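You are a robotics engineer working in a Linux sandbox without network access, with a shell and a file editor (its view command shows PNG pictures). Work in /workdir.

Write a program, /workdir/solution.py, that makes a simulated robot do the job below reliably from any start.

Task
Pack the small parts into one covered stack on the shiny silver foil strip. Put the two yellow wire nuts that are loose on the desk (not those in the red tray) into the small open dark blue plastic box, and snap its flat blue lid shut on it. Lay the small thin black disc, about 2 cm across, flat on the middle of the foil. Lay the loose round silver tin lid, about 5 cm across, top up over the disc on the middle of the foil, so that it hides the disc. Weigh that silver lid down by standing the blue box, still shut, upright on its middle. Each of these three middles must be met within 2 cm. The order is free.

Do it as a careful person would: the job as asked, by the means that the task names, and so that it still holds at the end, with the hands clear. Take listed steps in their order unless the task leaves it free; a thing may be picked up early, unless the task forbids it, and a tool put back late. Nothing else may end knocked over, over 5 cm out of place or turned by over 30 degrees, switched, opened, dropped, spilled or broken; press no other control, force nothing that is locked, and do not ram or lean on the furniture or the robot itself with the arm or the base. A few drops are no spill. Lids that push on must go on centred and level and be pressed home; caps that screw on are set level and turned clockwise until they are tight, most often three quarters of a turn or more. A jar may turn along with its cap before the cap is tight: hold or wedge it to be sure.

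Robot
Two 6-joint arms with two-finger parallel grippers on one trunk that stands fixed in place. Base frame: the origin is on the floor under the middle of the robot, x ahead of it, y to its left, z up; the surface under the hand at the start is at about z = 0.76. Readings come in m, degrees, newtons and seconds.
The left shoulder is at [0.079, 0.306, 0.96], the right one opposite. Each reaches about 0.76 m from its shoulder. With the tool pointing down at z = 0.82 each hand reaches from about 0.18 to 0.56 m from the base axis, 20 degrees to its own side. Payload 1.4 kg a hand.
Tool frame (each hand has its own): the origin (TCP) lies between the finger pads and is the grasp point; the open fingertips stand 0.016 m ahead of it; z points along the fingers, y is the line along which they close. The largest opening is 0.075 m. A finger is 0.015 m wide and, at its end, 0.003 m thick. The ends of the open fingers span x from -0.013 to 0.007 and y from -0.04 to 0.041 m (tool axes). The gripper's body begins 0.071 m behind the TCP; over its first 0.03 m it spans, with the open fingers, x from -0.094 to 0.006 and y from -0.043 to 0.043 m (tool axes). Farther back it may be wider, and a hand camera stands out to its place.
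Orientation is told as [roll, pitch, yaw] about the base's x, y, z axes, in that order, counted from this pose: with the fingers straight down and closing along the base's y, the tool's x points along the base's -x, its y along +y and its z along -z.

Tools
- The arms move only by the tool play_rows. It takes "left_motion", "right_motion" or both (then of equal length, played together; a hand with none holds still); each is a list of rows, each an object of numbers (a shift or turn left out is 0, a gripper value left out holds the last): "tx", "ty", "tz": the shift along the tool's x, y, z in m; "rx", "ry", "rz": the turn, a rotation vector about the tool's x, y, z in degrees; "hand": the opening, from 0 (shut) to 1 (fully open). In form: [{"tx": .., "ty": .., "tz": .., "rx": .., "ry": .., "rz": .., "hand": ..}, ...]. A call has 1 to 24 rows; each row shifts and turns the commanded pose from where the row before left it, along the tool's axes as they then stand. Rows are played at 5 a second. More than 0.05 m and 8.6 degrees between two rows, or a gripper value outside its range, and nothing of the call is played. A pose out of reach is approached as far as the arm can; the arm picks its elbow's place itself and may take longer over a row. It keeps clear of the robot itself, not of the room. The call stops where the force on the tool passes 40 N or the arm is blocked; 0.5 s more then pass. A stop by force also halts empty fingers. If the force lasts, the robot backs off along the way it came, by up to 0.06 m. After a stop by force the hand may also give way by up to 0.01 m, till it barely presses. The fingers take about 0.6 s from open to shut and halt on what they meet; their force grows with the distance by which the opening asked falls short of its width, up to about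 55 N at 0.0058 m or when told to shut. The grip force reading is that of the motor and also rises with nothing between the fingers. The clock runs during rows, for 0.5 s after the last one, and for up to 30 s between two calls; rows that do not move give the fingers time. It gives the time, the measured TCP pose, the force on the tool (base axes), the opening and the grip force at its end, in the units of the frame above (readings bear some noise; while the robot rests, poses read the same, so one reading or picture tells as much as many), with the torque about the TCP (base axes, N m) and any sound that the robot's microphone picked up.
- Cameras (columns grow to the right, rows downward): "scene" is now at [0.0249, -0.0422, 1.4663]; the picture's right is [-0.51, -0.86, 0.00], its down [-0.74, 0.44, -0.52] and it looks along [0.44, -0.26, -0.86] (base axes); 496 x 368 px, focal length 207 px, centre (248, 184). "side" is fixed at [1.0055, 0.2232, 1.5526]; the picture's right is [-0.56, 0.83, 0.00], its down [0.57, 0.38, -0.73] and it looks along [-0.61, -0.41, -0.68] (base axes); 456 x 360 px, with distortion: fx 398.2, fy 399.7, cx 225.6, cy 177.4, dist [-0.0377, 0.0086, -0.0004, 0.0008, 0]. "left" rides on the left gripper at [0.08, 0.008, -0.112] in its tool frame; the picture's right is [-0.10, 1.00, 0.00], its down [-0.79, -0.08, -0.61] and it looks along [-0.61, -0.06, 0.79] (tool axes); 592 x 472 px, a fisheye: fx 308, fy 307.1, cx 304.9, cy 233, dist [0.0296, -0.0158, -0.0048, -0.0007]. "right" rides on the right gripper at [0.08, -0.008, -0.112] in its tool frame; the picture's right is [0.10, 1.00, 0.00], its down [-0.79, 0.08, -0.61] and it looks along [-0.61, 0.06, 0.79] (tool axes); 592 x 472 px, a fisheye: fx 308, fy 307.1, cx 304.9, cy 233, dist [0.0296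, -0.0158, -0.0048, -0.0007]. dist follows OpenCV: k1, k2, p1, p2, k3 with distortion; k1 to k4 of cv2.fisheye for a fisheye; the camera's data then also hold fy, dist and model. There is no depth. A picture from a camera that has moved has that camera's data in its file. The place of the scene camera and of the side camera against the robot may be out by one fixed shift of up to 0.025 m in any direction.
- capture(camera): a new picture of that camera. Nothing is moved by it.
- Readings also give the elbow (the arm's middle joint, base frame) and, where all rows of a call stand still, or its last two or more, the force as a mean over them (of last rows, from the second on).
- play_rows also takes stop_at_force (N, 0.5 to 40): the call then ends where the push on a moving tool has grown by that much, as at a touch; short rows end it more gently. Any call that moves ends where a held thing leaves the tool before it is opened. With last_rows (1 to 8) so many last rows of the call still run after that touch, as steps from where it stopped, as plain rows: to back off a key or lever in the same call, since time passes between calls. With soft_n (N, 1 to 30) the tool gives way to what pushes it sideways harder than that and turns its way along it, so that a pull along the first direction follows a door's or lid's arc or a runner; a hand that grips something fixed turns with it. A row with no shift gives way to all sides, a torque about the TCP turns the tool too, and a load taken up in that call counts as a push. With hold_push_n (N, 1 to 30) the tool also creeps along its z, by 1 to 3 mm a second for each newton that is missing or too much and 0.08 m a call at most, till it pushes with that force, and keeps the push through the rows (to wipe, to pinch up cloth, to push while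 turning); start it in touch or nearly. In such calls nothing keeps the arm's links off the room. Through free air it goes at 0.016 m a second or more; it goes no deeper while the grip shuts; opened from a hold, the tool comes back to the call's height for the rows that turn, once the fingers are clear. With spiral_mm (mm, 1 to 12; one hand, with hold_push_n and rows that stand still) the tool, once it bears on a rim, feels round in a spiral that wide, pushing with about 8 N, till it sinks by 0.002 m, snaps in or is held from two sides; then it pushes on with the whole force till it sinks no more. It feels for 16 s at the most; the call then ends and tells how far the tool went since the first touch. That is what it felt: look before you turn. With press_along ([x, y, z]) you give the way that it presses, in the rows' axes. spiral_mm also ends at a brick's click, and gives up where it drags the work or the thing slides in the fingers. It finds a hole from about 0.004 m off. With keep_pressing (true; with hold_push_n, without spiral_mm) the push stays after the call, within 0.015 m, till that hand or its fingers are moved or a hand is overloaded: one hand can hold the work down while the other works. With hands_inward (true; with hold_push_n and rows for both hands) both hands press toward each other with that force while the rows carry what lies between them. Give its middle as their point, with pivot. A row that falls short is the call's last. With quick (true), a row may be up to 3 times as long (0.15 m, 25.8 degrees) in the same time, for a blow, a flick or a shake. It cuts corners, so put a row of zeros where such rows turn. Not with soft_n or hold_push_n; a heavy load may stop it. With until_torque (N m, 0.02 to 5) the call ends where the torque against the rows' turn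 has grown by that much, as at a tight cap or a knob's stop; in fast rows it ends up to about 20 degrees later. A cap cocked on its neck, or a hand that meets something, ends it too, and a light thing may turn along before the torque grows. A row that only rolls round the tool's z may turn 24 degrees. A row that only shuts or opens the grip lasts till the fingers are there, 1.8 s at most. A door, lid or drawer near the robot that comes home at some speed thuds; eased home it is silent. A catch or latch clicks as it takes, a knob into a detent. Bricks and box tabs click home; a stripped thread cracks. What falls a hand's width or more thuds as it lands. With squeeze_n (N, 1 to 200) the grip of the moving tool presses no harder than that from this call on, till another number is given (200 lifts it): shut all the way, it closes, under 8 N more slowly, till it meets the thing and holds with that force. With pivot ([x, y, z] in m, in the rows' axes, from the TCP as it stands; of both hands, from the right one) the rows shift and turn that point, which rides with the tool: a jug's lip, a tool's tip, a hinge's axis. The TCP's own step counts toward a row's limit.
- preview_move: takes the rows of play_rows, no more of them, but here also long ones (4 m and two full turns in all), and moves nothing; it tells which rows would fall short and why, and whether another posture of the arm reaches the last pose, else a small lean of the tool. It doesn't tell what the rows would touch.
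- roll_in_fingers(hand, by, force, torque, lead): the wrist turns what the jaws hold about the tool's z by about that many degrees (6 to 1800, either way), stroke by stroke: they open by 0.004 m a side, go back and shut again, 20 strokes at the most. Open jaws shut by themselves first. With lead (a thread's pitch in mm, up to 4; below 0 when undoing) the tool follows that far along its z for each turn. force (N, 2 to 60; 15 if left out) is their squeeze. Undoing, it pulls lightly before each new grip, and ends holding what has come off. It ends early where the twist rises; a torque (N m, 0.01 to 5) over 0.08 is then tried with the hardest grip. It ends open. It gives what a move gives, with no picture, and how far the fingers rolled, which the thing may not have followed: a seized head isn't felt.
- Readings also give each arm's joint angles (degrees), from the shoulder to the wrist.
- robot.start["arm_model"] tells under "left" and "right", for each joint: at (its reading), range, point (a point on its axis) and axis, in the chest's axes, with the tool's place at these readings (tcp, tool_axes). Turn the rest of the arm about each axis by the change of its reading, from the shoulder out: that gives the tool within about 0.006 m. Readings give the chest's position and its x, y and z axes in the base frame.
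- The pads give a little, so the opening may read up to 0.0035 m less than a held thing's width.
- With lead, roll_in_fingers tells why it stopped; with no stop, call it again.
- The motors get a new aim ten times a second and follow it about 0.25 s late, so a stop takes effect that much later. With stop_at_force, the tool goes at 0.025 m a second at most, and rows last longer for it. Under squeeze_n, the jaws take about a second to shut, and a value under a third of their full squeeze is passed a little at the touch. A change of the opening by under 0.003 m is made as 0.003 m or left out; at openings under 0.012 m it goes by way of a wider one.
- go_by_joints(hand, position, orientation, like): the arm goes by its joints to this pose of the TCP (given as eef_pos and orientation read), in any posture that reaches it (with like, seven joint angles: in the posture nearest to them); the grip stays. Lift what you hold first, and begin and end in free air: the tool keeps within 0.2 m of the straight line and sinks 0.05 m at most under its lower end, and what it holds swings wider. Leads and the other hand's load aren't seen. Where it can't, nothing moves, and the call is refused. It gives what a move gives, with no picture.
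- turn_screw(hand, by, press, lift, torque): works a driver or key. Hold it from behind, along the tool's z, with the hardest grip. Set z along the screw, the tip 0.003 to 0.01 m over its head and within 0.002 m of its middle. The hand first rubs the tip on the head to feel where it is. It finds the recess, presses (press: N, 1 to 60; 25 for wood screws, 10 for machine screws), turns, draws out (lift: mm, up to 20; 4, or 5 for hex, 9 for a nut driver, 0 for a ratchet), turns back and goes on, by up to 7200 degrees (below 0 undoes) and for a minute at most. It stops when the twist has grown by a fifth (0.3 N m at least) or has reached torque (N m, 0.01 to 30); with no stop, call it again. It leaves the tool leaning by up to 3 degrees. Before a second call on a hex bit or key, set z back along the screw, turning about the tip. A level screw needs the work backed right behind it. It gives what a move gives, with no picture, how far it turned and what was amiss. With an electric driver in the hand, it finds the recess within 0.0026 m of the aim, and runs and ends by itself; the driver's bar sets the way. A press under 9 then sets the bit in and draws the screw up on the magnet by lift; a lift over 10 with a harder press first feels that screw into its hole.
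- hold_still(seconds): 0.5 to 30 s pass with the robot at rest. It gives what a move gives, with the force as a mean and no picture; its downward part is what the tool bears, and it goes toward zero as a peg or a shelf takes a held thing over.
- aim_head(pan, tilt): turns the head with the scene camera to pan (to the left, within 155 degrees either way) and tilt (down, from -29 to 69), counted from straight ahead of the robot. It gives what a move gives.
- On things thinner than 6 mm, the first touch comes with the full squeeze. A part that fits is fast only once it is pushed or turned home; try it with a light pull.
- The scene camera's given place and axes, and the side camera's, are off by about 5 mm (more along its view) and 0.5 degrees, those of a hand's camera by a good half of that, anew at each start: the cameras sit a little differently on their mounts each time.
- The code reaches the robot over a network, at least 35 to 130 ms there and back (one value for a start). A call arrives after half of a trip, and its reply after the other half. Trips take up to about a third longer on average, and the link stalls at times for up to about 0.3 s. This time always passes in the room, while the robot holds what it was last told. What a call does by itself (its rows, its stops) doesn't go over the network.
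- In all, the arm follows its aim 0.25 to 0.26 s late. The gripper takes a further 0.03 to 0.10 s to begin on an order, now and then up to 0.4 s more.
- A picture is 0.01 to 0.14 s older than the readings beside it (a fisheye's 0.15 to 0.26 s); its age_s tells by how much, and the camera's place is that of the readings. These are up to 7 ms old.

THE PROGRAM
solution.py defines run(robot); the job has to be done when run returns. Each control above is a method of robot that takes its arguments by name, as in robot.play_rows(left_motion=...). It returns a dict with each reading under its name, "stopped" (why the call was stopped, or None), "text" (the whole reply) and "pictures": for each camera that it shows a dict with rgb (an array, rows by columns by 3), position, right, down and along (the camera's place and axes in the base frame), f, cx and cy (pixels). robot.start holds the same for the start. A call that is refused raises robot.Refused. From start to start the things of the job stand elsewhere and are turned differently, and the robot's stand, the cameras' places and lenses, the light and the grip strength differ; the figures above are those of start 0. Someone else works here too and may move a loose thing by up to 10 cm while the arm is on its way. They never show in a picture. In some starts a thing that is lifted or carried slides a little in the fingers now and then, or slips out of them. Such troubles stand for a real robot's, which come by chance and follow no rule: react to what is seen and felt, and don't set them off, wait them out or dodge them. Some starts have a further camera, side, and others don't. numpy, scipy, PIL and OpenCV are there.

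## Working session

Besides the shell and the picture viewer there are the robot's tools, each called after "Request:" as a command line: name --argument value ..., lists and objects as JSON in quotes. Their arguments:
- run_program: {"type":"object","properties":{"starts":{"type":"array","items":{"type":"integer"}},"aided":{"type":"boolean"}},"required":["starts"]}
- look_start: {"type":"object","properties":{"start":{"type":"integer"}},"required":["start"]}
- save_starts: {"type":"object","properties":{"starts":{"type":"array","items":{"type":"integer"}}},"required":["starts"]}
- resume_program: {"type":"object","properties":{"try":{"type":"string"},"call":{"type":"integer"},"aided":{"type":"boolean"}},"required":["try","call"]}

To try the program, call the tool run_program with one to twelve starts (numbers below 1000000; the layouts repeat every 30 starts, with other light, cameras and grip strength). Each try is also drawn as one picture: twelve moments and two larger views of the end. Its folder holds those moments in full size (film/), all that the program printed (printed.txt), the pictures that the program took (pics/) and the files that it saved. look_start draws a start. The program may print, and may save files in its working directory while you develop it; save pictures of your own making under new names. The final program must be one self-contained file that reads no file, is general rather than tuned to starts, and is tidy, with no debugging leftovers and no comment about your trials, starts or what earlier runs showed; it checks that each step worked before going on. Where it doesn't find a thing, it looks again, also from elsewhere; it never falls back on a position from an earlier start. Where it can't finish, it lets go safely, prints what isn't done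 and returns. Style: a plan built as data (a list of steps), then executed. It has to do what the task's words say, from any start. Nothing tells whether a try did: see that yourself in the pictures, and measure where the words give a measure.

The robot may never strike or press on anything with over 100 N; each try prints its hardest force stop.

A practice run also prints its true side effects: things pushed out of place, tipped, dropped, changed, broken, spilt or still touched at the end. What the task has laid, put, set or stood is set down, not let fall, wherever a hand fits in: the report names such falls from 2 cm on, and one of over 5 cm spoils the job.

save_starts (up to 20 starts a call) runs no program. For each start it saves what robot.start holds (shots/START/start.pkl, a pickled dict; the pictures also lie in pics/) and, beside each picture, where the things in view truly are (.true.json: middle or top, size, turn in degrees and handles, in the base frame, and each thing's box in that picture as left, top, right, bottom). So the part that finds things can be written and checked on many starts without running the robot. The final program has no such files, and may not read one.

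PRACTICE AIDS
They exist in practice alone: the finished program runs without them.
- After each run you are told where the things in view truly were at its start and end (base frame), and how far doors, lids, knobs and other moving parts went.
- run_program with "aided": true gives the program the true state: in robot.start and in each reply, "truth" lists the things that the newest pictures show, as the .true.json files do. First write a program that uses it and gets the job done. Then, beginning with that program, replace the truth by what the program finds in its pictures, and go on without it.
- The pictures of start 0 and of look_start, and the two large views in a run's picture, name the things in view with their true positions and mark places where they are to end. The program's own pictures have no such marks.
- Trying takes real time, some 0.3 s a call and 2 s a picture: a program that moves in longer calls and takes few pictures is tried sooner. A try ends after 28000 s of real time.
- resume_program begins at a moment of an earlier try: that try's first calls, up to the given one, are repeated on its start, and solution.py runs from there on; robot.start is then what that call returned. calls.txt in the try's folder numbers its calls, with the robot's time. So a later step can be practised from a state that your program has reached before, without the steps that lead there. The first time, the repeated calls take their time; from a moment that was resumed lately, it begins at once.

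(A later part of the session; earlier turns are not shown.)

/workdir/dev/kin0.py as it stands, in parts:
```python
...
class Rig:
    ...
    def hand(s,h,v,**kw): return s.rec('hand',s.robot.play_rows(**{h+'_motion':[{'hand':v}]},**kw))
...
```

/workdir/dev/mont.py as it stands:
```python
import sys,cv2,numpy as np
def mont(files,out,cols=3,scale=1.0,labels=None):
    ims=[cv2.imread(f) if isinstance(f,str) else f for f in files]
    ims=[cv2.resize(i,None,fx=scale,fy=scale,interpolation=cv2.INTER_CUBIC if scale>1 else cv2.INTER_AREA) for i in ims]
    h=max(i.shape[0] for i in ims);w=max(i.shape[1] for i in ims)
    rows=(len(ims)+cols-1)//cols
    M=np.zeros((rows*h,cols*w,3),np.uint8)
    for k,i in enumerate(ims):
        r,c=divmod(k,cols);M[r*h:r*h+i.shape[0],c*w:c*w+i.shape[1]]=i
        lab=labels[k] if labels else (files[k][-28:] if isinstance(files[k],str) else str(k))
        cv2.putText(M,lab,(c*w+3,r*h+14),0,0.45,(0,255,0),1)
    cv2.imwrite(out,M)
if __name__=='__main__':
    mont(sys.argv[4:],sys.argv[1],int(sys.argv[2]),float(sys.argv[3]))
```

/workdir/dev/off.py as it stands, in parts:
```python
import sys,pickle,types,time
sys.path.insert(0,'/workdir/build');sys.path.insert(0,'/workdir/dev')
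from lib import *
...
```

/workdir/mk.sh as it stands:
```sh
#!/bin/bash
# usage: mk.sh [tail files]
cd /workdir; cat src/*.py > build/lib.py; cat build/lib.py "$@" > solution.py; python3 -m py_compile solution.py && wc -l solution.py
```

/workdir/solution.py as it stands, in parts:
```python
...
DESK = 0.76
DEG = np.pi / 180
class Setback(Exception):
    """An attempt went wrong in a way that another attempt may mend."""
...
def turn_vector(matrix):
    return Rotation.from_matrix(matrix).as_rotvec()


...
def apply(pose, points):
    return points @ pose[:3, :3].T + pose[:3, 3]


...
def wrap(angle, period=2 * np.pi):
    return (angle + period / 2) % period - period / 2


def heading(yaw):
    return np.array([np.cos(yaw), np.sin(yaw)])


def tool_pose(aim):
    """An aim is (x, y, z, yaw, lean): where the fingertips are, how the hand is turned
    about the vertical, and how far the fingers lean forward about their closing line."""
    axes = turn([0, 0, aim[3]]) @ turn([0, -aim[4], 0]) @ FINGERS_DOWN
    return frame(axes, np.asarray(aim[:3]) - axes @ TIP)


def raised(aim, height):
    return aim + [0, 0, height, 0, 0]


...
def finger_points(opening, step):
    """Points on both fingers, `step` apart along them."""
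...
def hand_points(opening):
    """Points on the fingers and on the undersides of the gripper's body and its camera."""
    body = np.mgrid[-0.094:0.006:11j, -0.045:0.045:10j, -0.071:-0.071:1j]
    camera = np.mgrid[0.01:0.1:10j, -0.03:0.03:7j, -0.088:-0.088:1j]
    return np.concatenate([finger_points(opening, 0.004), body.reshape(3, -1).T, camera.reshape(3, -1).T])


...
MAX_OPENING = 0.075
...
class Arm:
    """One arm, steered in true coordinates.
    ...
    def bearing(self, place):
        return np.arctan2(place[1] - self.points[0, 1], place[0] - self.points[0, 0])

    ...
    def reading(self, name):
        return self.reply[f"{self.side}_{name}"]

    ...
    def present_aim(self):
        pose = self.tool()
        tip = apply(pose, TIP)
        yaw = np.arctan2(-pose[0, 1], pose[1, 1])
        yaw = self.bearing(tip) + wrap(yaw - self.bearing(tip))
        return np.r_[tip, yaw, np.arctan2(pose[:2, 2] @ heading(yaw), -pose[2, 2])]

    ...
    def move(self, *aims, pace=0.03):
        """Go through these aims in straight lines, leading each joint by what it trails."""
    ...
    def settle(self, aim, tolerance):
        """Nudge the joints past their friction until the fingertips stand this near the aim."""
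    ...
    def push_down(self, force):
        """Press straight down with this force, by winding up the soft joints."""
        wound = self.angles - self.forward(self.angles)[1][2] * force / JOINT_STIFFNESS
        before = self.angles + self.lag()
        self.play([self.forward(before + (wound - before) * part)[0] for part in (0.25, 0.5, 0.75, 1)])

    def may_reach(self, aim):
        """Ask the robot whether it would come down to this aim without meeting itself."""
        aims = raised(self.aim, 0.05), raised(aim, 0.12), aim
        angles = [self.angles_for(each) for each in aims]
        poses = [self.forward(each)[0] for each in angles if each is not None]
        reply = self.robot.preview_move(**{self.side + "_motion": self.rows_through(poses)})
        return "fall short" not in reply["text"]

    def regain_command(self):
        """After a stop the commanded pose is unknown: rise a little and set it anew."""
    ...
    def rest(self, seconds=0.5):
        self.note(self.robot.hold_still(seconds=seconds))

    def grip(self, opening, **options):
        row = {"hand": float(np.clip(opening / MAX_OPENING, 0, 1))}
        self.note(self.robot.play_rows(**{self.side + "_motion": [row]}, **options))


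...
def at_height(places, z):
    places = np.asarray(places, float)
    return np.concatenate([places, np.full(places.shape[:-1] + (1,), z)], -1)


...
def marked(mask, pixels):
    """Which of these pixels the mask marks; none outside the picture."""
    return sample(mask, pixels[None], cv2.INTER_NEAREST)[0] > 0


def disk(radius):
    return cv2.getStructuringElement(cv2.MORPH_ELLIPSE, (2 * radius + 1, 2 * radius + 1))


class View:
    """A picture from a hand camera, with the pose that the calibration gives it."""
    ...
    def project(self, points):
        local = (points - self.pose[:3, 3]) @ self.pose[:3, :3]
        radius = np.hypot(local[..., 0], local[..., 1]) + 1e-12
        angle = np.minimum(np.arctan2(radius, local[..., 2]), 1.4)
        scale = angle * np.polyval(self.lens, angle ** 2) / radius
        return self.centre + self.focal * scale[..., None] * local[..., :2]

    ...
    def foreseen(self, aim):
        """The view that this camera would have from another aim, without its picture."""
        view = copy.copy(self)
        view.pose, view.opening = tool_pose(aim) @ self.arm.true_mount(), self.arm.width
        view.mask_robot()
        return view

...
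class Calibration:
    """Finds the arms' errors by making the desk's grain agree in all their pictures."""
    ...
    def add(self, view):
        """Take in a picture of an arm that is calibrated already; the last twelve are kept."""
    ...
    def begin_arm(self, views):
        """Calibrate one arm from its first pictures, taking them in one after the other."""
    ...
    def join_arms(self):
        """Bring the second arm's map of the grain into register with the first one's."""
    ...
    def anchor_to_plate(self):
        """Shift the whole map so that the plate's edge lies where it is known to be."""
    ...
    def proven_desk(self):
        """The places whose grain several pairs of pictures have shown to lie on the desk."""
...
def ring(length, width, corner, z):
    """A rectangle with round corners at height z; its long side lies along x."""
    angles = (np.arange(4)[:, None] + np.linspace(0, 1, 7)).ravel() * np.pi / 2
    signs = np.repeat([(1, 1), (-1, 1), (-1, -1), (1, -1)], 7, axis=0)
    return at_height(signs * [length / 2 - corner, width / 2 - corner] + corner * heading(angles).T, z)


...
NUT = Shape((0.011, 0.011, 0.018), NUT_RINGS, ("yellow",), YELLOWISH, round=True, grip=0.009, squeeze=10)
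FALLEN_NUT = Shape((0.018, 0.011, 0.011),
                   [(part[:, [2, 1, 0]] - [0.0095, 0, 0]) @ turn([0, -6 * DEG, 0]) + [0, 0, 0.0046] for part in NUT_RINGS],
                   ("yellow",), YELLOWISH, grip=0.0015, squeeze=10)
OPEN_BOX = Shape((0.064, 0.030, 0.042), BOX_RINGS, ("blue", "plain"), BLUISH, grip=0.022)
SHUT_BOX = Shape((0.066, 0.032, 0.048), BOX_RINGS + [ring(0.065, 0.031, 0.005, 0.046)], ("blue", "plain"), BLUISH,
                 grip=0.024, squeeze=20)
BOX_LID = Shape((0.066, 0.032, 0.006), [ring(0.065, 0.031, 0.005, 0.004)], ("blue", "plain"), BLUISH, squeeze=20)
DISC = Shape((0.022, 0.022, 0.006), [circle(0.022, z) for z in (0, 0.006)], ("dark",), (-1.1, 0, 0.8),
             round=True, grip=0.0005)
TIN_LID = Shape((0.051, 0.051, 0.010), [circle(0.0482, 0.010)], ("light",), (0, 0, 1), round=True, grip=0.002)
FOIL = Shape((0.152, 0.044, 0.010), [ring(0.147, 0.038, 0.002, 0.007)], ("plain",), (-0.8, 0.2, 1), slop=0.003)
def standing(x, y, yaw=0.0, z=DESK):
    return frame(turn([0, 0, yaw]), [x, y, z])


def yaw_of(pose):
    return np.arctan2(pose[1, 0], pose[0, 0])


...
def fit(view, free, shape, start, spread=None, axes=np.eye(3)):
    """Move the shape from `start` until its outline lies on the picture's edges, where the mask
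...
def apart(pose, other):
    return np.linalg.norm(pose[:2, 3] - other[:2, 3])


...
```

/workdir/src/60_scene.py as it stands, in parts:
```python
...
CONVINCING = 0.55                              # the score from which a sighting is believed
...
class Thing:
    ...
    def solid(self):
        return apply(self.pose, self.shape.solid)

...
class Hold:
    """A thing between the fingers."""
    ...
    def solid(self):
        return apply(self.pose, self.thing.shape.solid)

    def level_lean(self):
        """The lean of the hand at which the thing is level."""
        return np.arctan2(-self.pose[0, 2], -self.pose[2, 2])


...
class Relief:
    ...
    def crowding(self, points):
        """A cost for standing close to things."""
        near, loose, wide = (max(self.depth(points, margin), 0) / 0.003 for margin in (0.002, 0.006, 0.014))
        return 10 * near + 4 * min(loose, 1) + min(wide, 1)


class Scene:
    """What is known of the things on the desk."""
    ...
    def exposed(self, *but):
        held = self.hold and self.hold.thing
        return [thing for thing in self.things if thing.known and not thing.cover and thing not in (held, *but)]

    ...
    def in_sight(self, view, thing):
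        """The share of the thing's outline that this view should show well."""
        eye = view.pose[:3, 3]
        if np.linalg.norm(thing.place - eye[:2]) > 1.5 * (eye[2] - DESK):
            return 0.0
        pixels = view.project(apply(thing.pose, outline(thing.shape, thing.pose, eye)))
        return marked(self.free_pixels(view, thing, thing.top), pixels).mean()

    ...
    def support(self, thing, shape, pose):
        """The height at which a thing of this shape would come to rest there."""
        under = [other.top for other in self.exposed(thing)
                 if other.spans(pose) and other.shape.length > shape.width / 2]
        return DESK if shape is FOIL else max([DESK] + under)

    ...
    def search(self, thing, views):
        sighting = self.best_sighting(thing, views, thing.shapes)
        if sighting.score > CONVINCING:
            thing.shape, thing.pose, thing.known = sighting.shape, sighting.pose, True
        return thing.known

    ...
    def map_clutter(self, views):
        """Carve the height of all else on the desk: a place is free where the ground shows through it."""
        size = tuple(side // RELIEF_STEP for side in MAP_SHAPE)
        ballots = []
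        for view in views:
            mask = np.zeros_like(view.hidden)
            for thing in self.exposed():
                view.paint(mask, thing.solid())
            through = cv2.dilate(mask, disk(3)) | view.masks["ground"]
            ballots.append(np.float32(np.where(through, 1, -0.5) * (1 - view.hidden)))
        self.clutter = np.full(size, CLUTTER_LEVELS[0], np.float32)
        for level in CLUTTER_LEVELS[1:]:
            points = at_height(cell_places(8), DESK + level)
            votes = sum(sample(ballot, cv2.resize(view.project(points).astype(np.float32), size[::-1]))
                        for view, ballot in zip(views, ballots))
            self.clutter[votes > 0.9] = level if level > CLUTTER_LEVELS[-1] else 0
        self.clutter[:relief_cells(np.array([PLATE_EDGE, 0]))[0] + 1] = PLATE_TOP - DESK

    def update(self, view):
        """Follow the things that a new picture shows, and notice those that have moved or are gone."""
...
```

View /workdir/view/a.png

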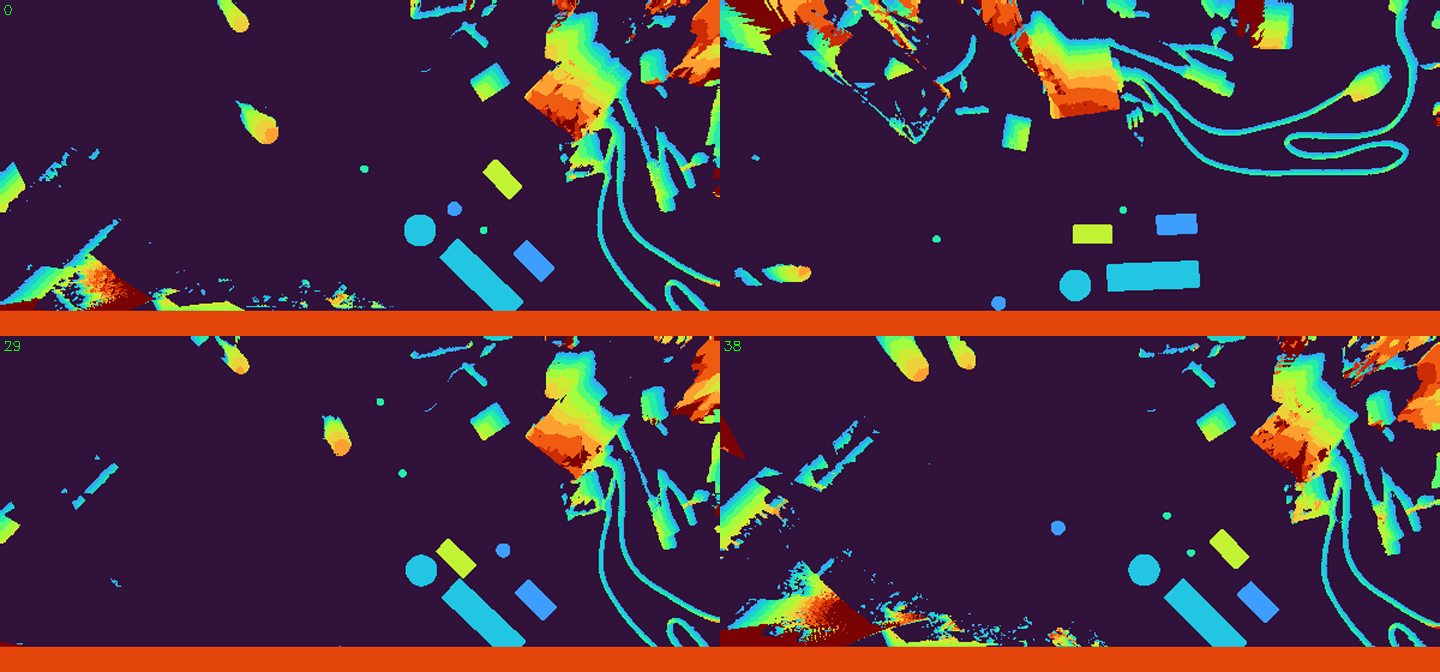

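```bash
cd /workdir; python3 - <<'E'
f='src/60_scene.py'
s=open(f).read()
s=s.replace('''        self.clutter[:relief_cells''','''        self.clutter = np.maximum(self.clutter, cv2.dilate(self.clutter * (self.clutter > 0.03), disk(3)))
        self.clutter[:relief_cells''')
open(f,'w').write(s)
E
cat > src/70_plan.py <<'E'
# ---------------------------------------------------------------- choosing hand poses

LEANS = np.radians([0, 12, -12, 24, -24, 36])
YAWS = np.radians(np.arange(-180, 181, 15))
HOVER = DESK + 0.06                            # empty fingers travel no lower than this
CLEARANCE = 0.012


@dataclass(eq=False)
class Stance:
    """A pose for taking or leaving a thing, the opening for it, and what it costs."""
    aim: np.ndarray
    opening: float
    cost: float = 0.0


def arm_cost(arm, aim):
    """How awkward it is for the arm to come down to this aim; infinite if it cannot."""
    roll = abs(aim[3] - arm.bearing(aim))
    ease = min(arm.ease(aim), arm.ease(raised(aim, 0.05))) if roll < 120 * DEG else -1
    if ease < 4 * DEG:
        return np.inf
    return 2 * max(0, 1 - ease / (15 * DEG)) + abs(aim[4]) / (15 * DEG) + roll / (180 * DEG)


def cheapest(arm, stances, relief):
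    """The best of these stances once the arm's ease and the hand's room are counted in, or None."""
    for stance in stances:
        stance.cost += arm_cost(arm, stance.aim)
        if stance.cost < np.inf:
            stance.cost += relief.crowding(apply(tool_pose(stance.aim), hand_points(stance.opening)))
    return min((stance for stance in stances if stance.cost < 40), key=lambda stance: stance.cost, default=None)


def grasps(thing):
    """The ways of taking a thing, grouped by how it then lies in the hand: (span, stances)."""
    shape, yaw = thing.shape, yaw_of(thing.pose)
    half_turns = np.arange(-2, 3) * np.pi
    ways = [(shape.width, YAWS if shape.round else yaw + half_turns, 0.0)]
    if not shape.round and shape is not FALLEN_NUT:
        ways.append((shape.length, yaw + np.pi / 2 + half_turns, 1.0))
    for (span, yaws, cost), lean in itertools.product(ways, LEANS):
        z = thing.pose[2, 3] + shape.grip + 0.006 * abs(np.sin(lean))
        yield span, [Stance(np.r_[thing.place, z, yaw, lean], min(span + 0.02, MAX_OPENING), cost) for yaw in yaws]


def releases(hold, target, yaws):
    """The stances that leave the held thing level with the middle of its underside at target."""
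    stances = []
    for yaw in yaws:
        aim = np.r_[0, 0, 0, yaw, hold.level_lean()]
        aim[:3] = target - (tool_pose(aim) @ hold.pose)[:3, 3]
        stances.append(Stance(aim, min(hold.span + 0.008, MAX_OPENING)))
    return stances


def lowest_way(arm, goal, floor):
    """Aims that lead to above the goal, keeping as low as `floor` lets them; they swerve where that pays."""
    change = goal - arm.aim
    count = int(max(np.linalg.norm(change[:2]) / 0.018, np.linalg.norm(change[3:]) / (5 * DEG))) + 2
    parts, steps = np.linspace(0, 1, count)[:, None], np.arange(count)
    aside = heading(np.arctan2(change[1], change[0]) + np.pi / 2) * min(np.linalg.norm(change[:2]), 0.2)
    slopes = 0.012 * np.maximum(np.abs(steps - steps[:, None]) - 1, 0)
    ways = []
    for swerve in (0, 0.25, -0.25, 0.5, -0.5):
        aims = arm.aim + parts * change
        aims[:, :2] += swerve * np.sin(np.pi * parts) * aside
        floors = np.array([floor(aim) for aim in aims])
        floors[[0, -1]] = np.maximum(floors[[0, -1]], [arm.aim[2] - 0.012, goal[2]])
        aims[:, 2] = (floors - slopes).max(1)
        ways.append((aims[:, 2].mean() + 0.012 * abs(swerve), [*aims, np.r_[goal[:2], floors[-1], goal[3:]]]))
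    for _, aims in sorted(ways, key=lambda way: way[0]):
        if all(arm.ease(aim) > 0 for aim in aims):
            return aims
    raise Setback(f"the {arm.side} arm has no way there")


E
cat > src/80_work.py <<'E'
# ---------------------------------------------------------------- looking and handling

# The right hand's aims for a look over the desk, with the angles in degrees; the left hand mirrors
# them. The first three share one orientation, which the calibration starts from.
SURVEY = [(0.27, -0.12, 0.90, 0, 0), (0.34, -0.15, 0.95, 0, 0), (0.28, -0.20, 0.95, 0, 0),
          (0.235, -0.04, 0.93, 0, 0), (0.37, 0.02, 0.92, 35, 12), (0.31, -0.02, 0.89, 90, 0),
          (0.33, -0.12, 0.89, -50, 0), (0.46, -0.10, 0.92, 10, 28), (0.29, -0.18, 0.88, 0, -20),
          (0.33, -0.30, 0.90, 80, 0), (0.30, -0.36, 0.93, -20, 0)]
PARKED = (0.27, -0.40, 0.98, 0, 0)


def mirrored(arm, entry):
    return np.array(entry) * [1, -arm.sign, 1, -arm.sign * DEG, DEG]


class Worker:
    """Moves one arm at a time through the scene; the other one waits at its side."""

    def __init__(self, robot, things):
        self.robot, self.scene = robot, Scene(things)
        self.arms = [Arm(robot, side) for side in ("right", "left")]
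        self.calibration = Calibration(self.arms)
        self.views = {}                # each arm's latest
        self.busy = None
        self.failed_grasps = []

    # -- moving

    def floor(self, arm):
        """A function that tells how low the fingertips may pass at an aim."""
        relief, hold = self.scene.relief(), self.scene.hold
        points = np.concatenate([hand_points(arm.width)] + ([hold.solid()] if hold else []))
        return lambda aim: max(aim[2] + relief.depth(apply(tool_pose(aim), points), 0.014) + CLEARANCE,
                               DESK if hold else HOVER)

    def travel(self, arm, goal):
        """Rise, go across, and stop as low over the goal as is safe."""
        self.engage(arm)
        way = lowest_way(arm, goal, self.floor(arm))
        if way[0][2] > arm.aim[2] + 0.002:
            arm.move(raised(arm.aim, 0.002), way[0], pace=0.012)
        arm.move(*way[1:], pace=0.025)

    def engage(self, arm):
        if self.busy not in (None, arm):
            self.travel(self.busy, mirrored(self.busy, PARKED))
        self.busy = arm

    def open_to(self, arm, opening):
        if abs(arm.width - opening) > 0.003:
            arm.grip(opening)

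    # -- looking

    def picture(self, arm):
        arm.rest()
        self.views[arm] = View(arm, self.robot.capture(camera=arm.side)["pictures"][arm.side])
        return self.views[arm]

    def look(self, arm):
        view = self.picture(arm)
        self.calibration.add(view)
        if self.scene.hold:
            self.scene.update_hold(view)
        self.scene.update(view)
        return view

    def begin(self):
        """Calibrate both arms on the desk's grain, and find the things and the clutter."""
        for arm in self.arms:
            arm.move(mirrored(arm, PARKED))
        for arm in self.arms:
            views = []
            for entry in SURVEY:
                arm.move(mirrored(arm, entry))
                views.append(self.picture(arm))
            arm.move(mirrored(arm, PARKED))
            self.calibration.begin_arm(views)
        self.calibration.join_arms()
        self.calibration.anchor_to_plate()
        for arm in self.arms:
            arm.aim = arm.present_aim()
        self.take_stock(self.calibration.views)

    def take_stock(self, views):
        for thing in self.scene.things:
            if not thing.known:
                self.scene.search(thing, views)
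        self.scene.map_clutter(views)

    def survey_again(self):
        views = []
        for arm in self.arms:
            self.open_to(arm, MAX_OPENING)
            for entry in SURVEY:
                self.travel(arm, mirrored(arm, entry))
                views.append(self.look(arm))
        self.take_stock(views)

    def vantage(self, arm, thing, near, tried=(), steep=0.0):
        """The stance, like `near` but unlike those tried, from which the thing shows best.
        `steep` is the worth of having the camera straight above it."""
        floor, options = self.floor(arm), []
        for swing, ahead, lean in itertools.product(np.radians([0, 30, -30, 60, -60, 90, -90]),
                                                    (0, 0.03, 0.055, 0.08, 0.11), {near[4], 0.0, 24 * DEG}):
            aim = np.r_[thing.place + ahead * heading(near[3] + swing), DESK, near[3] + swing, lean]
            aim[2] = floor(aim)
            if self.scene.hold and abs(lean - near[4]) > 0.01 and thing.shape is BOX_LID:
                continue
            eye = (tool_pose(aim) @ arm.mount)[:2, 3]
            cost = (abs(swing) / (30 * DEG) + abs(lean - near[4]) / (12 * DEG) + ahead / 0.1 + (aim[2] - DESK) / 0.05
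                    + steep * np.linalg.norm(eye - thing.place) / 0.03
                    + sum(4 * max(0, 1 - abs(aim[3] - other[3]) / (55 * DEG)) for other in tried))
            options.append(Stance(aim, arm.width, cost))
        best = Stance(None, arm.width, np.inf)
        for option in sorted(options, key=lambda option: option.cost):
            if option.cost < best.cost and arm.ease(option.aim) > 2 * DEG:
                share = self.scene.in_sight(self.views[arm].foreseen(option.aim), thing)
                option.cost += 15 * max(0, 0.95 - share)
                best = min(best, option, key=lambda stance: stance.cost)
        return best

    def look_at(self, arm, thing, near, steep=0.0):
        """Get a close picture of the thing, trying other sides if need be."""
        tried = []
        while thing.known and len(tried) < 3:
            aim = self.vantage(arm, thing, near, tried, steep).aim
            if aim is None:
                break
            tried.append(aim)
            self.travel(arm, aim)
            view = self.look(arm)
            if thing.seen_in is view:
                return view
        thing.known = False
        raise Setback(f"the {thing.name} is not where it was")

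    def nearest_arm(self, place):
        return min(self.arms, key=lambda arm: np.linalg.norm(place - arm.points[0, :2]) - 0.06 * (arm is self.busy))

    def search_around(self, thing):
        """Look for the thing from several sides of where it was last."""
        arm, views = self.nearest_arm(thing.place), []
        self.open_to(arm, MAX_OPENING)
        middle = np.r_[max(thing.place[0], 0.22), thing.place[1]]
        for swing, ahead in ((0, 0.03), (55, 0.02), (-55, 0.02), (0, 0.09), (0, -0.04)):
            yaw = arm.bearing(middle) / 2 + swing * DEG
            aims = (np.r_[middle + ahead * heading(yaw) - back * heading(arm.bearing(middle)), DESK + 0.11, yaw, lean]
                    for back, lean in itertools.product((0, 0.05, 0.1), np.radians([0, 15, 30])))
            aim = next((aim for aim in aims if arm.ease(aim) > 4 * DEG), None)
            if aim is not None:
                self.travel(arm, aim)
                views.append(self.look(arm))
            if len(views) > 2 and self.scene.search(thing, views):
                break
        return thing.known

    # -- handling

    def plan(self, thing, placing):
        """The arm and the grasp that serve best for both taking and placing, or None."""
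        here, there = self.scene.relief(thing), self.scene.relief(thing, *placing.touches())
        options = []
        for arm in self.arms:
            for span, stances in grasps(thing):
                for stance in stances:
                    stance.cost += sum(3 for other, aim in self.failed_grasps if other is arm
                                       and np.abs(aim - stance.aim).max() < 20 * DEG
                                       and np.linalg.norm((aim - stance.aim)[:2]) < 0.01)
                grasp = cheapest(arm, stances, here)
                if grasp:
                    hold = Hold(arm, thing, np.linalg.inv(tool_pose(grasp.aim)) @ thing.pose, span)
                    release = cheapest(arm, placing.stances(hold), there)
                    if release:
                        options.append((grasp.cost + release.cost - 0.3 * (arm is self.busy), hold, grasp, release))
        for _, hold, grasp, release in sorted(options, key=lambda option: option[0]):
            self.engage(hold.arm)
            self.open_to(hold.arm, grasp.opening)
            if hold.arm.may_reach(grasp.aim) and hold.arm.may_reach(release.aim):
                return hold, grasp
        return None

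    def lower(self, arm, aim):
        arm.move(*(raised(aim, height) for height in (0.008, 0.003, 0) if aim[2] + height < arm.aim[2]), pace=0.012)

    def withdraw(self, arm):
        arm.move(raised(arm.aim, 0.003), raised(arm.aim, max(self.floor(arm)(arm.aim) - arm.aim[2], 0.01)), pace=0.012)

    def pick(self, hold, grasp):
        arm, thing = hold.arm, hold.thing
        planned = thing.pose
        self.look_at(arm, thing, grasp.aim)
        if apart(thing.pose, planned) > 0.005:
            raise Setback(f"the {thing.name} has moved")
        aim = np.r_[thing.place, grasp.aim[2:]]
        aim[3] += wrap(yaw_of(thing.pose) - yaw_of(planned), np.pi)
        self.travel(arm, aim)
        self.lower(arm, aim)
        arm.grip(0, squeeze_n=thing.shape.squeeze)
        if abs(arm.width - hold.span) > 0.006:
            self.failed_grasps.append((arm, grasp.aim))
            arm.grip(grasp.opening)
            thing.known = False
            raise Setback(f"the fingers missed the {thing.name}")
        hold.pose = np.linalg.inv(arm.tool()) @ thing.pose
        hold.pose[1, 3] = 0
        self.scene.hold = hold

    def best_release(self, placing):
        hold = self.scene.hold
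        release = cheapest(hold.arm, placing.stances(hold), self.scene.relief(*placing.touches()))
        if not release:
            raise Setback(f"the {hold.thing.name} cannot be brought to its place")
        return release

    def let_go(self, opening):
        hold, arm = self.scene.hold, self.scene.hold.arm
        self.check_grip()
        pose = arm.tool() @ hold.pose
        arm.grip(opening)
        self.scene.hold = None
        thing = hold.thing
        thing.pose = standing(*pose[:2, 3], yaw_of(pose), self.scene.support(thing, thing.shape, pose))
        self.withdraw(arm)

    def check_grip(self):
        hold = self.scene.hold
        if hold.arm.width < hold.span - 0.007:
            raise Setback(f"the {hold.thing.name} has slipped out")

    def carry(self, thing, placing):
        """Take the thing and place it; False if no arm can do both."""
        choice = self.plan(thing, placing)
        if choice:
            self.pick(*choice)
            placing.place(self, self.scene.hold)
        return bool(choice)

    def free_spot(self, thing, near):
        """The bare place on the desk nearest to `near` with room for this thing and the hand."""
        relief = self.scene.relief(thing)
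        room = ring(*[thing.shape.length + 0.03] * 2, thing.shape.length / 2 + 0.015, DESK)
        room = np.concatenate([room * [part, part, 1] for part in (0.2, 0.6, 1)])
        for spot in sorted(self.calibration.proven_desk(), key=lambda spot: np.linalg.norm(spot - near)):
            if relief.depth(room + [*spot, 0], 0.014) < 0.001:
                return spot
        raise Setback(f"there is no free place for the {thing.name}")

    def recover(self):
        """Get back to empty fingers in free air."""
        arm, hold = self.busy, self.scene.hold
        if hold and (arm.width < hold.span - 0.007 or "left the tool" in str(arm.reply["stopped"])):
            hold.thing.pose = standing(*(arm.tool() @ hold.pose)[:2, 3])
            hold.thing.known, self.scene.hold = False, None
        if arm and arm.astray:
            arm.regain_command()
        if self.scene.hold:
            OnDesk(self.free_spot(hold.thing, arm.aim[:2])).place(self, hold)
        if arm:
            self.withdraw(arm)


E
cat > src/85_place.py <<'E'
# ---------------------------------------------------------------- ways of placing

class OnDesk:
    """Set a thing down on a bare spot."""

    def __init__(self, spot):
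        self.spot = spot

    def touches(self):
        return []

    def stances(self, hold):
        return releases(hold, np.r_[self.spot, DESK], YAWS)

    def place(self, worker, hold):
        release = worker.best_release(self)
        worker.travel(hold.arm, release.aim)
        worker.lower(hold.arm, release.aim)
        worker.let_go(release.opening)


class OnTop:
    """Set a thing down on the middle of another one."""

    def __init__(self, scene, base):
        self.scene, self.base = scene, base

    def touches(self):
        return [self.base] + [thing for thing in self.scene.exposed() if apart(thing.pose, self.base.pose) < 0.02]

    def stances(self, hold):
        return releases(hold, np.r_[self.base.place, self.base.top], YAWS)

    def approach(self, worker, hold):
        worker.look_at(hold.arm, self.base, worker.best_release(self).aim)
        release = worker.best_release(self)
        worker.travel(hold.arm, release.aim)
        return release

    def place(self, worker, hold):
        release = self.approach(worker, hold)
        worker.lower(hold.arm, release.aim)
        worker.let_go(release.opening)
        worker.look_at(hold.arm, hold.thing, release.aim)

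    def done(self, thing):
        return (thing.known and self.base.known and apart(thing.pose, self.base.pose) < 0.012
                and thing.pose[2, 3] > self.base.top - 0.004)


class SnapOn(OnTop):
    """Press a lid onto its box until it snaps."""

    def stances(self, hold):
        askew = yaw_of(tool_pose([0, 0, 0, 0, hold.level_lean()]) @ hold.pose)
        yaws = wrap(yaw_of(self.base.pose) - askew, np.pi) + np.array([-np.pi, 0, np.pi])
        return releases(hold, np.r_[self.base.place, self.base.top], yaws)

    def place(self, worker, hold):
        arm = hold.arm
        for _ in range(3):
            release = self.approach(worker, hold)
            worker.lower(arm, raised(release.aim, 0.004))
            arm.settle(raised(release.aim, 0.004), 0.0004)
            arm.move(release.aim, pace=0.002)
            if self.press(arm):
                worker.let_go(release.opening)
                self.base.shape, self.base.shapes, hold.thing.cover = SHUT_BOX, (SHUT_BOX,), self.base
                worker.look_at(arm, self.base, release.aim)
                return
            worker.withdraw(arm)
        raise Setback(f"the {hold.thing.name} did not snap shut")

    def press(self, arm):
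        snapped = False
        for force in (8, 16, 24):
            arm.push_down(force)
            snapped = "snap" in str(arm.reply.get("heard"))
            if snapped:
                break
        arm.push_down(1)
        return snapped

    def done(self, thing):
        return thing.cover is self.base


class Inside(OnTop):
    """Lower a nut into the open box, as deep as the fingers go, and leave it at a free end."""
    ROOM = np.array([0.058, 0.0245])           # of the box's opening, less a margin
    FLOOR = 0.004
    OPENING = 0.0125

    def contents(self):
        return [thing for thing in self.scene.things if thing.cover is self.base]

    def stances(self, hold):
        box, stances = self.base, []
        taken = np.mean([thing.pose[0, 3] for thing in self.contents()] or [0])
        for quarter, lean in itertools.product(range(-4, 5), LEANS):
            tool = tool_pose([0, 0, 0, quarter * np.pi / 2, lean])
            load = apply(tool, hold.solid())
            points = np.r_[apply(tool, finger_points(self.OPENING, 0.001)), load]
            drop = box.shape.height - self.FLOOR + load[:, 2].min()
            for depth in np.arange(drop - 0.013, 0.003, -0.001):
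                sunk = points[points[:, 2] < depth, :2]
                low, high = -self.ROOM / 2 - sunk.min(0), self.ROOM / 2 - sunk.max(0)
                if (low <= high).all():
                    along = max(np.clip([-0.018, 0.018], low[0], high[0]), key=lambda x: abs(x - taken))
                    place = apply(box.pose, np.array([along, (low[1] + high[1]) / 2, box.shape.height - depth]))
                    cost = (drop - depth - 0.013) / 0.002 + max(0, 0.016 - abs(along - taken)) / 0.002
                    stances.append(Stance(np.r_[place, yaw_of(box.pose) + quarter * np.pi / 2, lean], self.OPENING, cost))
                    break
        return stances

    def place(self, worker, hold):
        arm, box = hold.arm, self.base
        release = self.approach(worker, hold)
        arm.settle(arm.aim, 0.0007)
        worker.lower(arm, release.aim)
        worker.let_go(release.opening)
        nut = hold.thing
        nut.known = False
        if not self.find_inside(worker, arm, nut, release.aim):
            raise Setback(f"the {nut.name} is not in the box")

    def find_inside(self, worker, arm, nut, near):
        """Look down into the box; more yellow than its nuts so far can show means that this one is in."""
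        box = self.base
        view = worker.look_at(arm, box, near, steep=3.0)
        places = at_height(np.mgrid[-0.03:0.03:0.0005, -0.013:0.013:0.0005].reshape(2, -1).T, 0.012)
        yellow = marked(view.masks["yellow"], view.project(apply(box.pose, places)))
        area = yellow.sum() * 0.0005 ** 2
        print("yellow", area * 1e6)
        if area > 30e-6 + 100e-6 * len(self.contents()):
            nut.known, nut.cover = True, box
            nut.pose = standing(*places[yellow, :2].mean(0), 0, self.FLOOR)
        return nut.known

    def done(self, thing):
        return thing.cover is self.base


E
cat > src/90_job.py <<'E'
# ---------------------------------------------------------------- the job

THINGS = {                                     # in the order in which they are sought
    "blue box": (OPEN_BOX,),
    "blue lid": (BOX_LID,),
    "tin lid": (TIN_LID,),
    "black disc": (DISC,),
    "first wire nut": (NUT, FALLEN_NUT),
    "second wire nut": (NUT, FALLEN_NUT),
    "foil": (FOIL,),
}

PLAN = [                                       # thing, way of placing it, where
    ("first wire nut", Inside, "blue box"),
    ("second wire nut", Inside, "blue box"),
    ("blue lid", SnapOn, "blue box"),
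    ("black disc", OnTop, "foil"),
    ("tin lid", OnTop, "foil"),
    ("blue box", OnTop, "tin lid"),
]
ATTEMPTS = 6


def locate(worker, thing):
    if not (thing.pose is not None and worker.search_around(thing)):
        worker.survey_again()
    if not thing.known:
        raise Setback(f"the {thing.name} was not found")


def run(robot):
    things = {name: Thing(name, shapes) for name, shapes in THINGS.items()}
    worker = Worker(robot, list(things.values()))
    steps = [(things[name], way(worker.scene, things[base])) for name, way, base in PLAN]
    worker.begin()
    for thing, placing in steps:
        for _ in range(ATTEMPTS):
            try:
                for each in things.values():
                    if not each.known:
                        locate(worker, each)
                if placing.done(thing):
                    break
                if not worker.carry(thing, placing):
                    worker.carry(thing, OnDesk(worker.free_spot(thing, np.array([0.33, 0]))))
                if thing.shape is TIN_LID and placing.done(thing):
                    things["black disc"].cover = thing
            except Setback as setback:
                print("Setback:", setback)
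                worker.recover()
        else:
            print("not done", thing.name)
            break
    worker.engage(None)
E
python3 - <<'E'
f='/workdir/src/60_scene.py'
s=open(f).read().rstrip('\n')+'''

    def update_hold(self, view):
        """Measure how the held lid sits between the fingers."""
        hold, tool = self.hold, view.tool()
        if hold.thing.shape is BOX_LID:
            sighting = fit(view, 1 - view.hidden, BOX_LID, tool @ hold.pose, [0.005, 0.0005, 0, 0, 0, 0.01], tool[:3, :3])
            if sighting.score > CONVINCING:
                hold.pose = np.linalg.inv(tool) @ sighting.pose


'''
open(f,'w').write(s)
f='/workdir/src/80_work.py'
s=open(f).read()
s=s.replace('''            if self.scene.hold and abs(lean - near[4]) > 0.01 and thing.shape is BOX_LID:
                continue
''','')
open(f,'w').write(s)
E
cat > dev/tail.py <<'E'


# ======== development wrapper
import pickle, time, traceback, zlib
_NAMES={'blue box':'blue pill box','blue lid':'blue pill box lid','tin lid':'wide screw tin lid','black disc':'lens cap','first wire nut':'yellow wire nut','second wire nut':'yellow wire nut','foil':'antistatic bag'}
_LOG=[];_NOTES=[];_ROB=[None]
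def _note(*a):
    _NOTES.append('%4d '%len(_LOG)+' '.join(str(x) for x in a))
    if getattr(_ROB[0],'echo',False): print(_NOTES[-1])
def _f(v,k=1,d=1): return '['+' '.join(f'{x*k:.{d}f}' for x in np.ravel(v))+']'
def _aim(a): return _f(a[:3],1000,0)+_f(a[3:],1/DEG,0)
class _Rec:
    def __init__(s,r): s.r=r;s.start=r.start;s.Refused=r.Refused;s.truth=None
    def __getattr__(s,n):
        if n=='echo': return getattr(s.r,'__dict__',{}).get('echo',False)
        f=getattr(s.r,n)
        def g(**k):
            try: out=f(**k)
            except s.Refused as e: _LOG.append((n,k,('refused',str(e))));_note('REFUSED',n,e);raise
            keep=dict(out)
            if n!='capture': keep.pop('pictures',None);keep.pop('truth',None)
            else: s.truth=out.get('truth')
            _LOG.append((n,k,keep))
            if out.get('stopped') or out.get('heard'): _note('!!',n,out.get('stopped'),out.get('heard'))
            if n=='preview_move' and 'fall short' in out['text']: _note('preview:',out['text'][:200])
            return out
        return g
def _wrap(c,n,before=None,after=None):
    f=getattr(c,n)
    def g(*a,**k):
        if before: before(*a,**k)
        r=f(*a,**k)
        if after: after(r,*a,**k)
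        return r
    setattr(c,n,g)
def _tr(names):
    return ' '.join(f"{t['name'][-8:]}{_f(t['centre'],1000,0)}y{t.get('yaw')}t{t.get('tilt')}" for t in (_ROB[0].truth or []) if t['name'] in names)
_SC={}
def _after_refit(r,s,view,thing,*a): _SC.setdefault(thing.name,round(r.score,2))
def _after_look(v,w,arm):
    _note('look',arm.side,_aim(arm.aim),'slack',_f(v.slack[:3],1e3),_f(v.slack[3:],1/DEG,2),' '.join(f"{t.name.split()[0] if 'nut' in t.name else t.name.split()[-1]}:{_SC.get(t.name,'-')}{'' if t.seen_in is v else '?'}" for t in w.scene.things if t.name in _SC))
    if _ROB[0].truth: _note('     truth',_tr(set(_NAMES.values())))
    _note('     mine ',' '.join(f"{t.name.split()[-1]}{_f(t.pose[:3,3],1000)}y{yaw_of(t.pose)/DEG:.1f}" for t in w.scene.things if t.seen_in is v),('hold '+_f(w.scene.hold.pose[:3,3],1e3)+_f(turn_vector(w.scene.hold.pose[:3,:3]),1/DEG)) if w.scene.hold else '')
_wrap(Scene,'refit',after=_after_refit)
_wrap(Worker,'look',before=lambda *a:_SC.clear(),after=_after_look)
_wrap(Worker,'plan',after=lambda r,w,t,p:_note('PLAN',t.name,type(p).__name__,r and (r[0].arm.side,_aim(r[1].aim),r[0].span,round(float(r[1].cost),1))))
_wrap(Worker,'best_release',after=lambda r,w,p:_note('release',_aim(r.aim),round(float(r.cost),1)))
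_wrap(Worker,'lower',after=lambda r,w,arm,aim:_note('lowered err',_f((arm.present_aim()-aim)[:3],1e3),_f((arm.present_aim()-aim)[3:],1/DEG,2),'F',arm.reading('force')))
_wrap(Worker,'take_stock',after=lambda r,w,v:_note('stock',[(t.name,t.known and _f(t.place,1e3,0)) for t in w.scene.things],[_f(a.errors[6:9],1e3) for a in w.arms]))
_wrap(Worker,'recover',before=lambda w:_note('RECOVER',traceback.format_exc().strip().split('\n')[-1]))
_wrap(Scene,'search',after=lambda r,s,t,v:_note('search',t.name,len(v),r,r and (_f(t.pose[:3,3],1e3,0),t.shape is FALLEN_NUT)))
_wrap(View,'plate_edge',after=lambda r,v:_note('plate edge',round(r,4)))
_wrap(Arm,'grip',after=lambda r,a,o,**k:_note('grip',round(o,4),'->',a.width))
_N=[0]
_wrap(Arm,'settle',before=lambda a,aim,t:(_N.__setitem__(0,len(_LOG))),after=lambda r,a,aim,t:_note('settled',len(_LOG)-_N[0],_f((a.present_aim()-aim)[:3],1e3,2),_f((a.present_aim()-aim)[3:],1/DEG,2)))
_wrap(Arm,'push_down',after=lambda r,a,f:_note('push',f,_f((a.present_aim()-a.aim)[:3],1e3,2),a.reading('force'),a.reply.get('heard')))
_run=run
def run(robot):
    _LOG.clear();_NOTES.clear();r=_ROB[0]=_Rec(robot);t0=time.time()
    try: _run(r)
    except BaseException as e:
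        _note(traceback.format_exc())
        if r.echo: raise
        print('CRASH',traceback.format_exc()[-400:])
    finally:
        if not r.echo:
            _note('real',round(time.time()-t0),'cpu',round(time.process_time()))
            open('notes.txt','w').write('\n'.join(_NOTES)+'\n')
            open('log.z','wb').write(zlib.compress(pickle.dumps((robot.start,_LOG)),1))
E
cat > dev/replay.py <<'E'
"""Replay a recorded try offline with the present solution.py"""
import sys,pickle,zlib,numpy as np
sys.path.insert(0,'/workdir');sys.path.insert(0,'/workdir/dev')
import solution as S
from mont import mont
np.set_printoptions(precision=4,suppress=True,linewidth=200)
class Refused(Exception): pass
class End(BaseException): pass
class Fake:
    Refused=Refused
    def __init__(s,run,stop=None,echo=True):
        s.start,s.log=pickle.loads(zlib.decompress(open(run+'/log.z','rb').read()));s.i=0;s.echo=echo;s.stop=stop or len(s.log)
    def __getattr__(s,n):
        def g(**k):
            if s.i>=s.stop: raise End('end of log')
            m,kk,out=s.log[s.i]
            if m!=n: raise End(f'diverged at {s.i}: {n} for {m}')
            s.i+=1
            if isinstance(out,tuple): raise Refused(out[1])
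            return out
        return g
W=[];VIEWS=[]
_i=S.Worker.__init__
def init(s,*a): _i(s,*a);W.append(s)
S.Worker.__init__=init
def replay(run,stop=None,echo=False):
    import io,contextlib
    f=Fake(run,stop)
    with contextlib.redirect_stdout(sys.stdout if echo else io.StringIO()):
        try: S.run(f)
        except End as e: print(e,file=sys.stderr)
    return W[-1]
def gam(rgb,g=0.7): return (255*(rgb[...,::-1]/255.)**g).astype('uint8')
if __name__=='__main__': replay(sys.argv[1],int(sys.argv[2]) if len(sys.argv)>2 else None,True)
E
./mk.sh dev/tail.py
```

```text
1651 solution.py
```

Request:
run_program --starts '[2]' --aided true

```text
start 2: the program ran to its end; ended at 665 s after 415 calls; force stops 0; side effects: blue box is still touched; picture: runs/012_start2/film.png
truly, at the start (base frame, m): yellow wire nut middle [0.378, 0.223, 0.769], turned 170.0 degrees; blue pill box middle [0.328, -0.029, 0.781], turned -90.0 degrees; yellow wire nut middle [0.308, 0.09, 0.769], turned -122.0 degrees; lens cap middle [0.253, 0.14, 0.763], turned -18.0 degrees; antistatic bag middle [0.234, -0.14, 0.767], its own corners [[0.213, -0.066, 0.761], [0.217, -0.214, 0.76], [0.254, -0.212, 0.771], [0.25, -0.067, 0.774]], 100% lying open; wide screw tin lid middle [0.22, -0.01, 0.765], turned -90.0 degrees; blue pill box lid middle [0.32, -0.18, 0.763], turned -90.0 degrees; black patch cable middle [0.433, 0.291, 0.763]; loyalty card middle [0.474, 0.064, 0.76], turned -101.0 degrees; desk display middle [0.516, 0.245, 0.81], turned -34.0 degrees; plastic vial middle [0.513, 0.158, 0.764], turned -86.0 degrees; screw bag middle [0.495, -0.111, 0.765], its own corners [[0.448, -0.125, 0.765], [0.509, -0.158, 0.764], [0.54, -0.099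, 0.765], [0.481, -0.067, 0.766]], 100% lying open; white dimmer knob middle [0.542, -0.024, 0.814], turned to -0.0 degrees (shut 0.0, open 300.0); white dimmer middle [0.542, -0.024, 0.793], turned -82.0 degrees; narrow screw tin lid middle [0.25, 0.45, 0.793], turned -90.0 degrees; white metal box middle [0.543, -0.032, 0.78], turned -82.0 degrees
truly, at the end (base frame, m): yellow wire nut middle [0.316, -0.396, 0.962], turned 76.0 degrees; blue pill box middle [0.292, -0.402, 0.97], turned 180.0 degrees; yellow wire nut middle [0.308, 0.09, 0.769], turned -122.0 degrees; lens cap middle [0.253, 0.14, 0.763], turned -18.0 degrees; antistatic bag middle [0.234, -0.14, 0.767], its own corners [[0.213, -0.066, 0.761], [0.217, -0.214, 0.76], [0.254, -0.212, 0.771], [0.25, -0.067, 0.774]], 100% lying open; wide screw tin lid middle [0.22, -0.01, 0.765], turned -90.0 degrees; narrow screw tin lid middle [0.25, 0.45, 0.793], turned -90.0 degrees; narrow screw tin middle [0.25, 0.45, 0.777], turned -90.0 degrees; wide screw tin middle [0.353, 0.463, 0.779], turned -48.0 degrees; black patch cable middle [0.433, 0.291, 0.763]; extension cord middle [0.47, -0.403, 0.764]; patch cable plug middle [0.441, 0.525, 0.763], turned 165.0 degrees; blue pill box lid middle [0.32, -0.18, 0.763], turned -90.0 degrees; desk display middle [0.516, 0.245, 0.81], turned -34.0 degrees; extension cord middle [0.51, -0.266, 0.766]; extension cord socket middle [0.542, -0.494, 0.772], turned 20.0 degrees
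truly, parts that move: white dimmer knob turns from 0 (shut) to 300 (open) degrees: -0 at the start, -0 to -0 on the way, -0 at the end; clamp strap slides from 2 (shut) to 0 (open) mm: 0.1 at the start, 0.1 to 0.1 on the way, 0.1 at the end; second plate screw turns from 1080 (shut) to 0 (open) degrees: 1080 at the start, 1080 to 1080 on the way, 1080 at the end; near clamp screw turns from 720 (shut) to 0 (open) degrees: 0 at the start, 0 to 0 on the way, 0 at the end; first plate screw turns from 1080 (shut) to 0 (open) degrees: 1080 at the start, 1080 to 1080 on the way, 1080 at the end
Setback: the blue box is not where it was
Setback: the blue box is not where it was
Setback: the blue box was not found
Setback: the blue box was not found
Setback: the blue box was not found
not done first wire nut
```

```bash
cd /workdir; head -45 runs/012_start2/notes.txt | cut -c1-330; tail -1 runs/012_start2/notes.txt
```

```text
  70 plate edge 0.156
  70 search blue box 22 True ('[323 -29 760]', False)
  70 search blue lid 22 True ('[314 -180 760]', False)
  70 search tin lid 22 True ('[216 -9 760]', False)
  70 search black disc 22 True ('[250 140 760]', False)
  70 search first wire nut 22 True ('[375 222 760]', False)
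  70 search second wire nut 22 True ('[304 90 760]', False)
  70 search foil 22 True ('[229 -139 760]', False)
  70 stock [('blue box', '[323 -29]'), ('blue lid', '[314 -180]'), ('tin lid', '[216 -9]'), ('black disc', '[250 140]'), ('first wire nut', '[375 222]'), ('second wire nut', '[304 90]'), ('foil', '[229 -139]')] ['[8.1 -1.0 -4.2]', '[-0.1 1.0 -1.5]']
  71 grip 0.031 -> 0.0306
  72 preview: left hand would fall short: row 1 (row 1: joint 4 at its end (1 is at the shoulder); short by 0.011 m and 0.0 degrees; another posture of the arm reaches the last pose)
  73 preview: left hand would fall short: row 1 (row 1: joint 4 at its end (1 is at the shoulder); short by 0.011 m and 0.0 degrees; another posture of the arm reaches the last pose)
  74 preview: left hand would fall short: row 1 (row 1: joint 4 at its end (1 is at the shoulder); short by 0.011 m and 0.0 degrees; another posture of the arm reaches the last pose)
  75 preview: left hand would fall short: row 1 (row 1: joint 4 at its end (1 is at the shoulder); short by 0.011 m and 0.0 degrees; another posture of the arm reaches the last pose)
  76 preview: left hand would fall short: row 1 (row 1: joint 4 at its end (1 is at the shoulder); short by 0.011 m and 0.0 degrees; another posture of the arm reaches the last pose)
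  77 preview: left hand would fall short: row 1 (row 1: joint 4 at its end (1 is at the shoulder); short by 0.011 m and 0.0 degrees; another posture of the arm reaches the last pose)
  80 grip 0.031 -> 0.0315
  81 preview: right hand would fall short: row 1 (row 1: joint 4 at its end (1 is at the shoulder); short by 0.007 m and 0.0 degrees; another posture of the arm reaches the last pose)
  81 PLAN first wire nut Inside None
  83 preview: left hand would fall short: row 1 (row 1: joint 4 at its end (1 is at the shoulder); short by 0.014 m and 0.0 degrees; another posture of the arm reaches the last pose)
  84 preview: left hand would fall short: row 1 (row 1: joint 4 at its end (1 is at the shoulder); short by 0.014 m and 0.0 degrees; another posture of the arm reaches the last pose)
  85 preview: left hand would fall short: row 1 (row 1: joint 4 at its end (1 is at the shoulder); short by 0.014 m and 0.0 degrees; another posture of the arm reaches the last pose)
  86 preview: left hand would fall short: row 1 (row 1: joint 4 at its end (1 is at the shoulder); short by 0.014 m and 0.0 degrees; another posture of the arm reaches the last pose)
  87 preview: left hand would fall short: row 1 (row 1: joint 4 at its end (1 is at the shoulder); short by 0.014 m and 0.0 degrees; another posture of the arm reaches the last pose)
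  90 preview: right hand would fall short: row 3 (row 3: the arm would meet the robot's body; short by 0.037 m and 0.0 degrees; no clear posture reaches the last pose from here; it does with the tool turned by [-1.
  92 preview: left hand would fall short: row 1 (row 1: joint 4 at its end (1 is at the shoulder); short by 0.013 m and 0.0 degrees; another posture of the arm reaches the last pose)
  92 PLAN first wire nut OnDesk None
  93 preview: left hand would fall short: row 1 (row 1: joint 4 at its end (1 is at the shoulder); short by 0.013 m and 0.0 degrees; another posture of the arm reaches the last pose)
  94 preview: left hand would fall short: row 1 (row 1: joint 4 at its end (1 is at the shoulder); short by 0.013 m and 0.0 degrees; another posture of the arm reaches the last pose)
  95 preview: left hand would fall short: row 1 (row 1: joint 4 at its end (1 is at the shoulder); short by 0.013 m and 0.0 degrees; another posture of the arm reaches the last pose)
  96 preview: left hand would fall short: row 1 (row 1: joint 4 at its end (1 is at the shoulder); short by 0.013 m and 0.0 degrees; another posture of the arm reaches the last pose)
  97 preview: left hand would fall short: row 1, 2 (row 1: joint 4 at its end (1 is at the shoulder); short by 0.013 m and 0.0 degrees; another posture of the arm reaches the last pose)
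  98 preview: left hand would fall short: row 1 (row 1: joint 4 at its end (1 is at the shoulder); short by 0.013 m and 0.0 degrees; another posture of the arm reaches the last pose)
 101 PLAN first wire nut Inside ('right', '[375 222 773][60 36]', 0.011, 2.4)
 105 look right [375 222 820][60 36] slack [0.6 -0.1 0.1] [0.00 -0.03 -0.07] first:0.96
 105      truth wire nut[378 223 769]y170.0t0 pill box[305 -94 781]y-92.0t0 wire nut[308 90 769]y-122.0t0 lens cap[253 140 763]y-18.0t0 atic bag[234 -140 767]yNonetNone  tin lid[220 -10 765]y-90.0t0
 105      mine  nut[375.2 221.6 760.0]y0.0 
 107 lowered err [-1.6 0.6 1.6] [0.02 0.01] F [-1.7, -2.8, 2.6]
 108 grip 0 -> 0.0064
 108 release [323 -47 790][90 0] 0.3
 112 look right [324 26 822][90 0] slack [0.2 -0.4 -0.1] [-0.09 0.01 -0.08] box:0.0? lid:0.97
 112      truth wire nut[326 22 815]y-164.0t37 pill box[305 -94 781]y-92.0t0 wire nut[308 90 769]y-122.0t0 lens cap[253 140 763]y-18.0t0 atic bag[234 -140 767]yNonetNone  tin lid[220 -10 765]y-90.0t0  box lid[320 -180 763]y-90.0t0
 112      mine  lid[215.8 -8.9 760.0]y0.0 hold [3.5 0.0 25.8][73.3 -127.5 -23.4]
 112 RECOVER <run_path>.Setback: the blue box is not where it was
 112 release [320 20 772][45 36] 2.4
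 415 real 576 cpu 54
```

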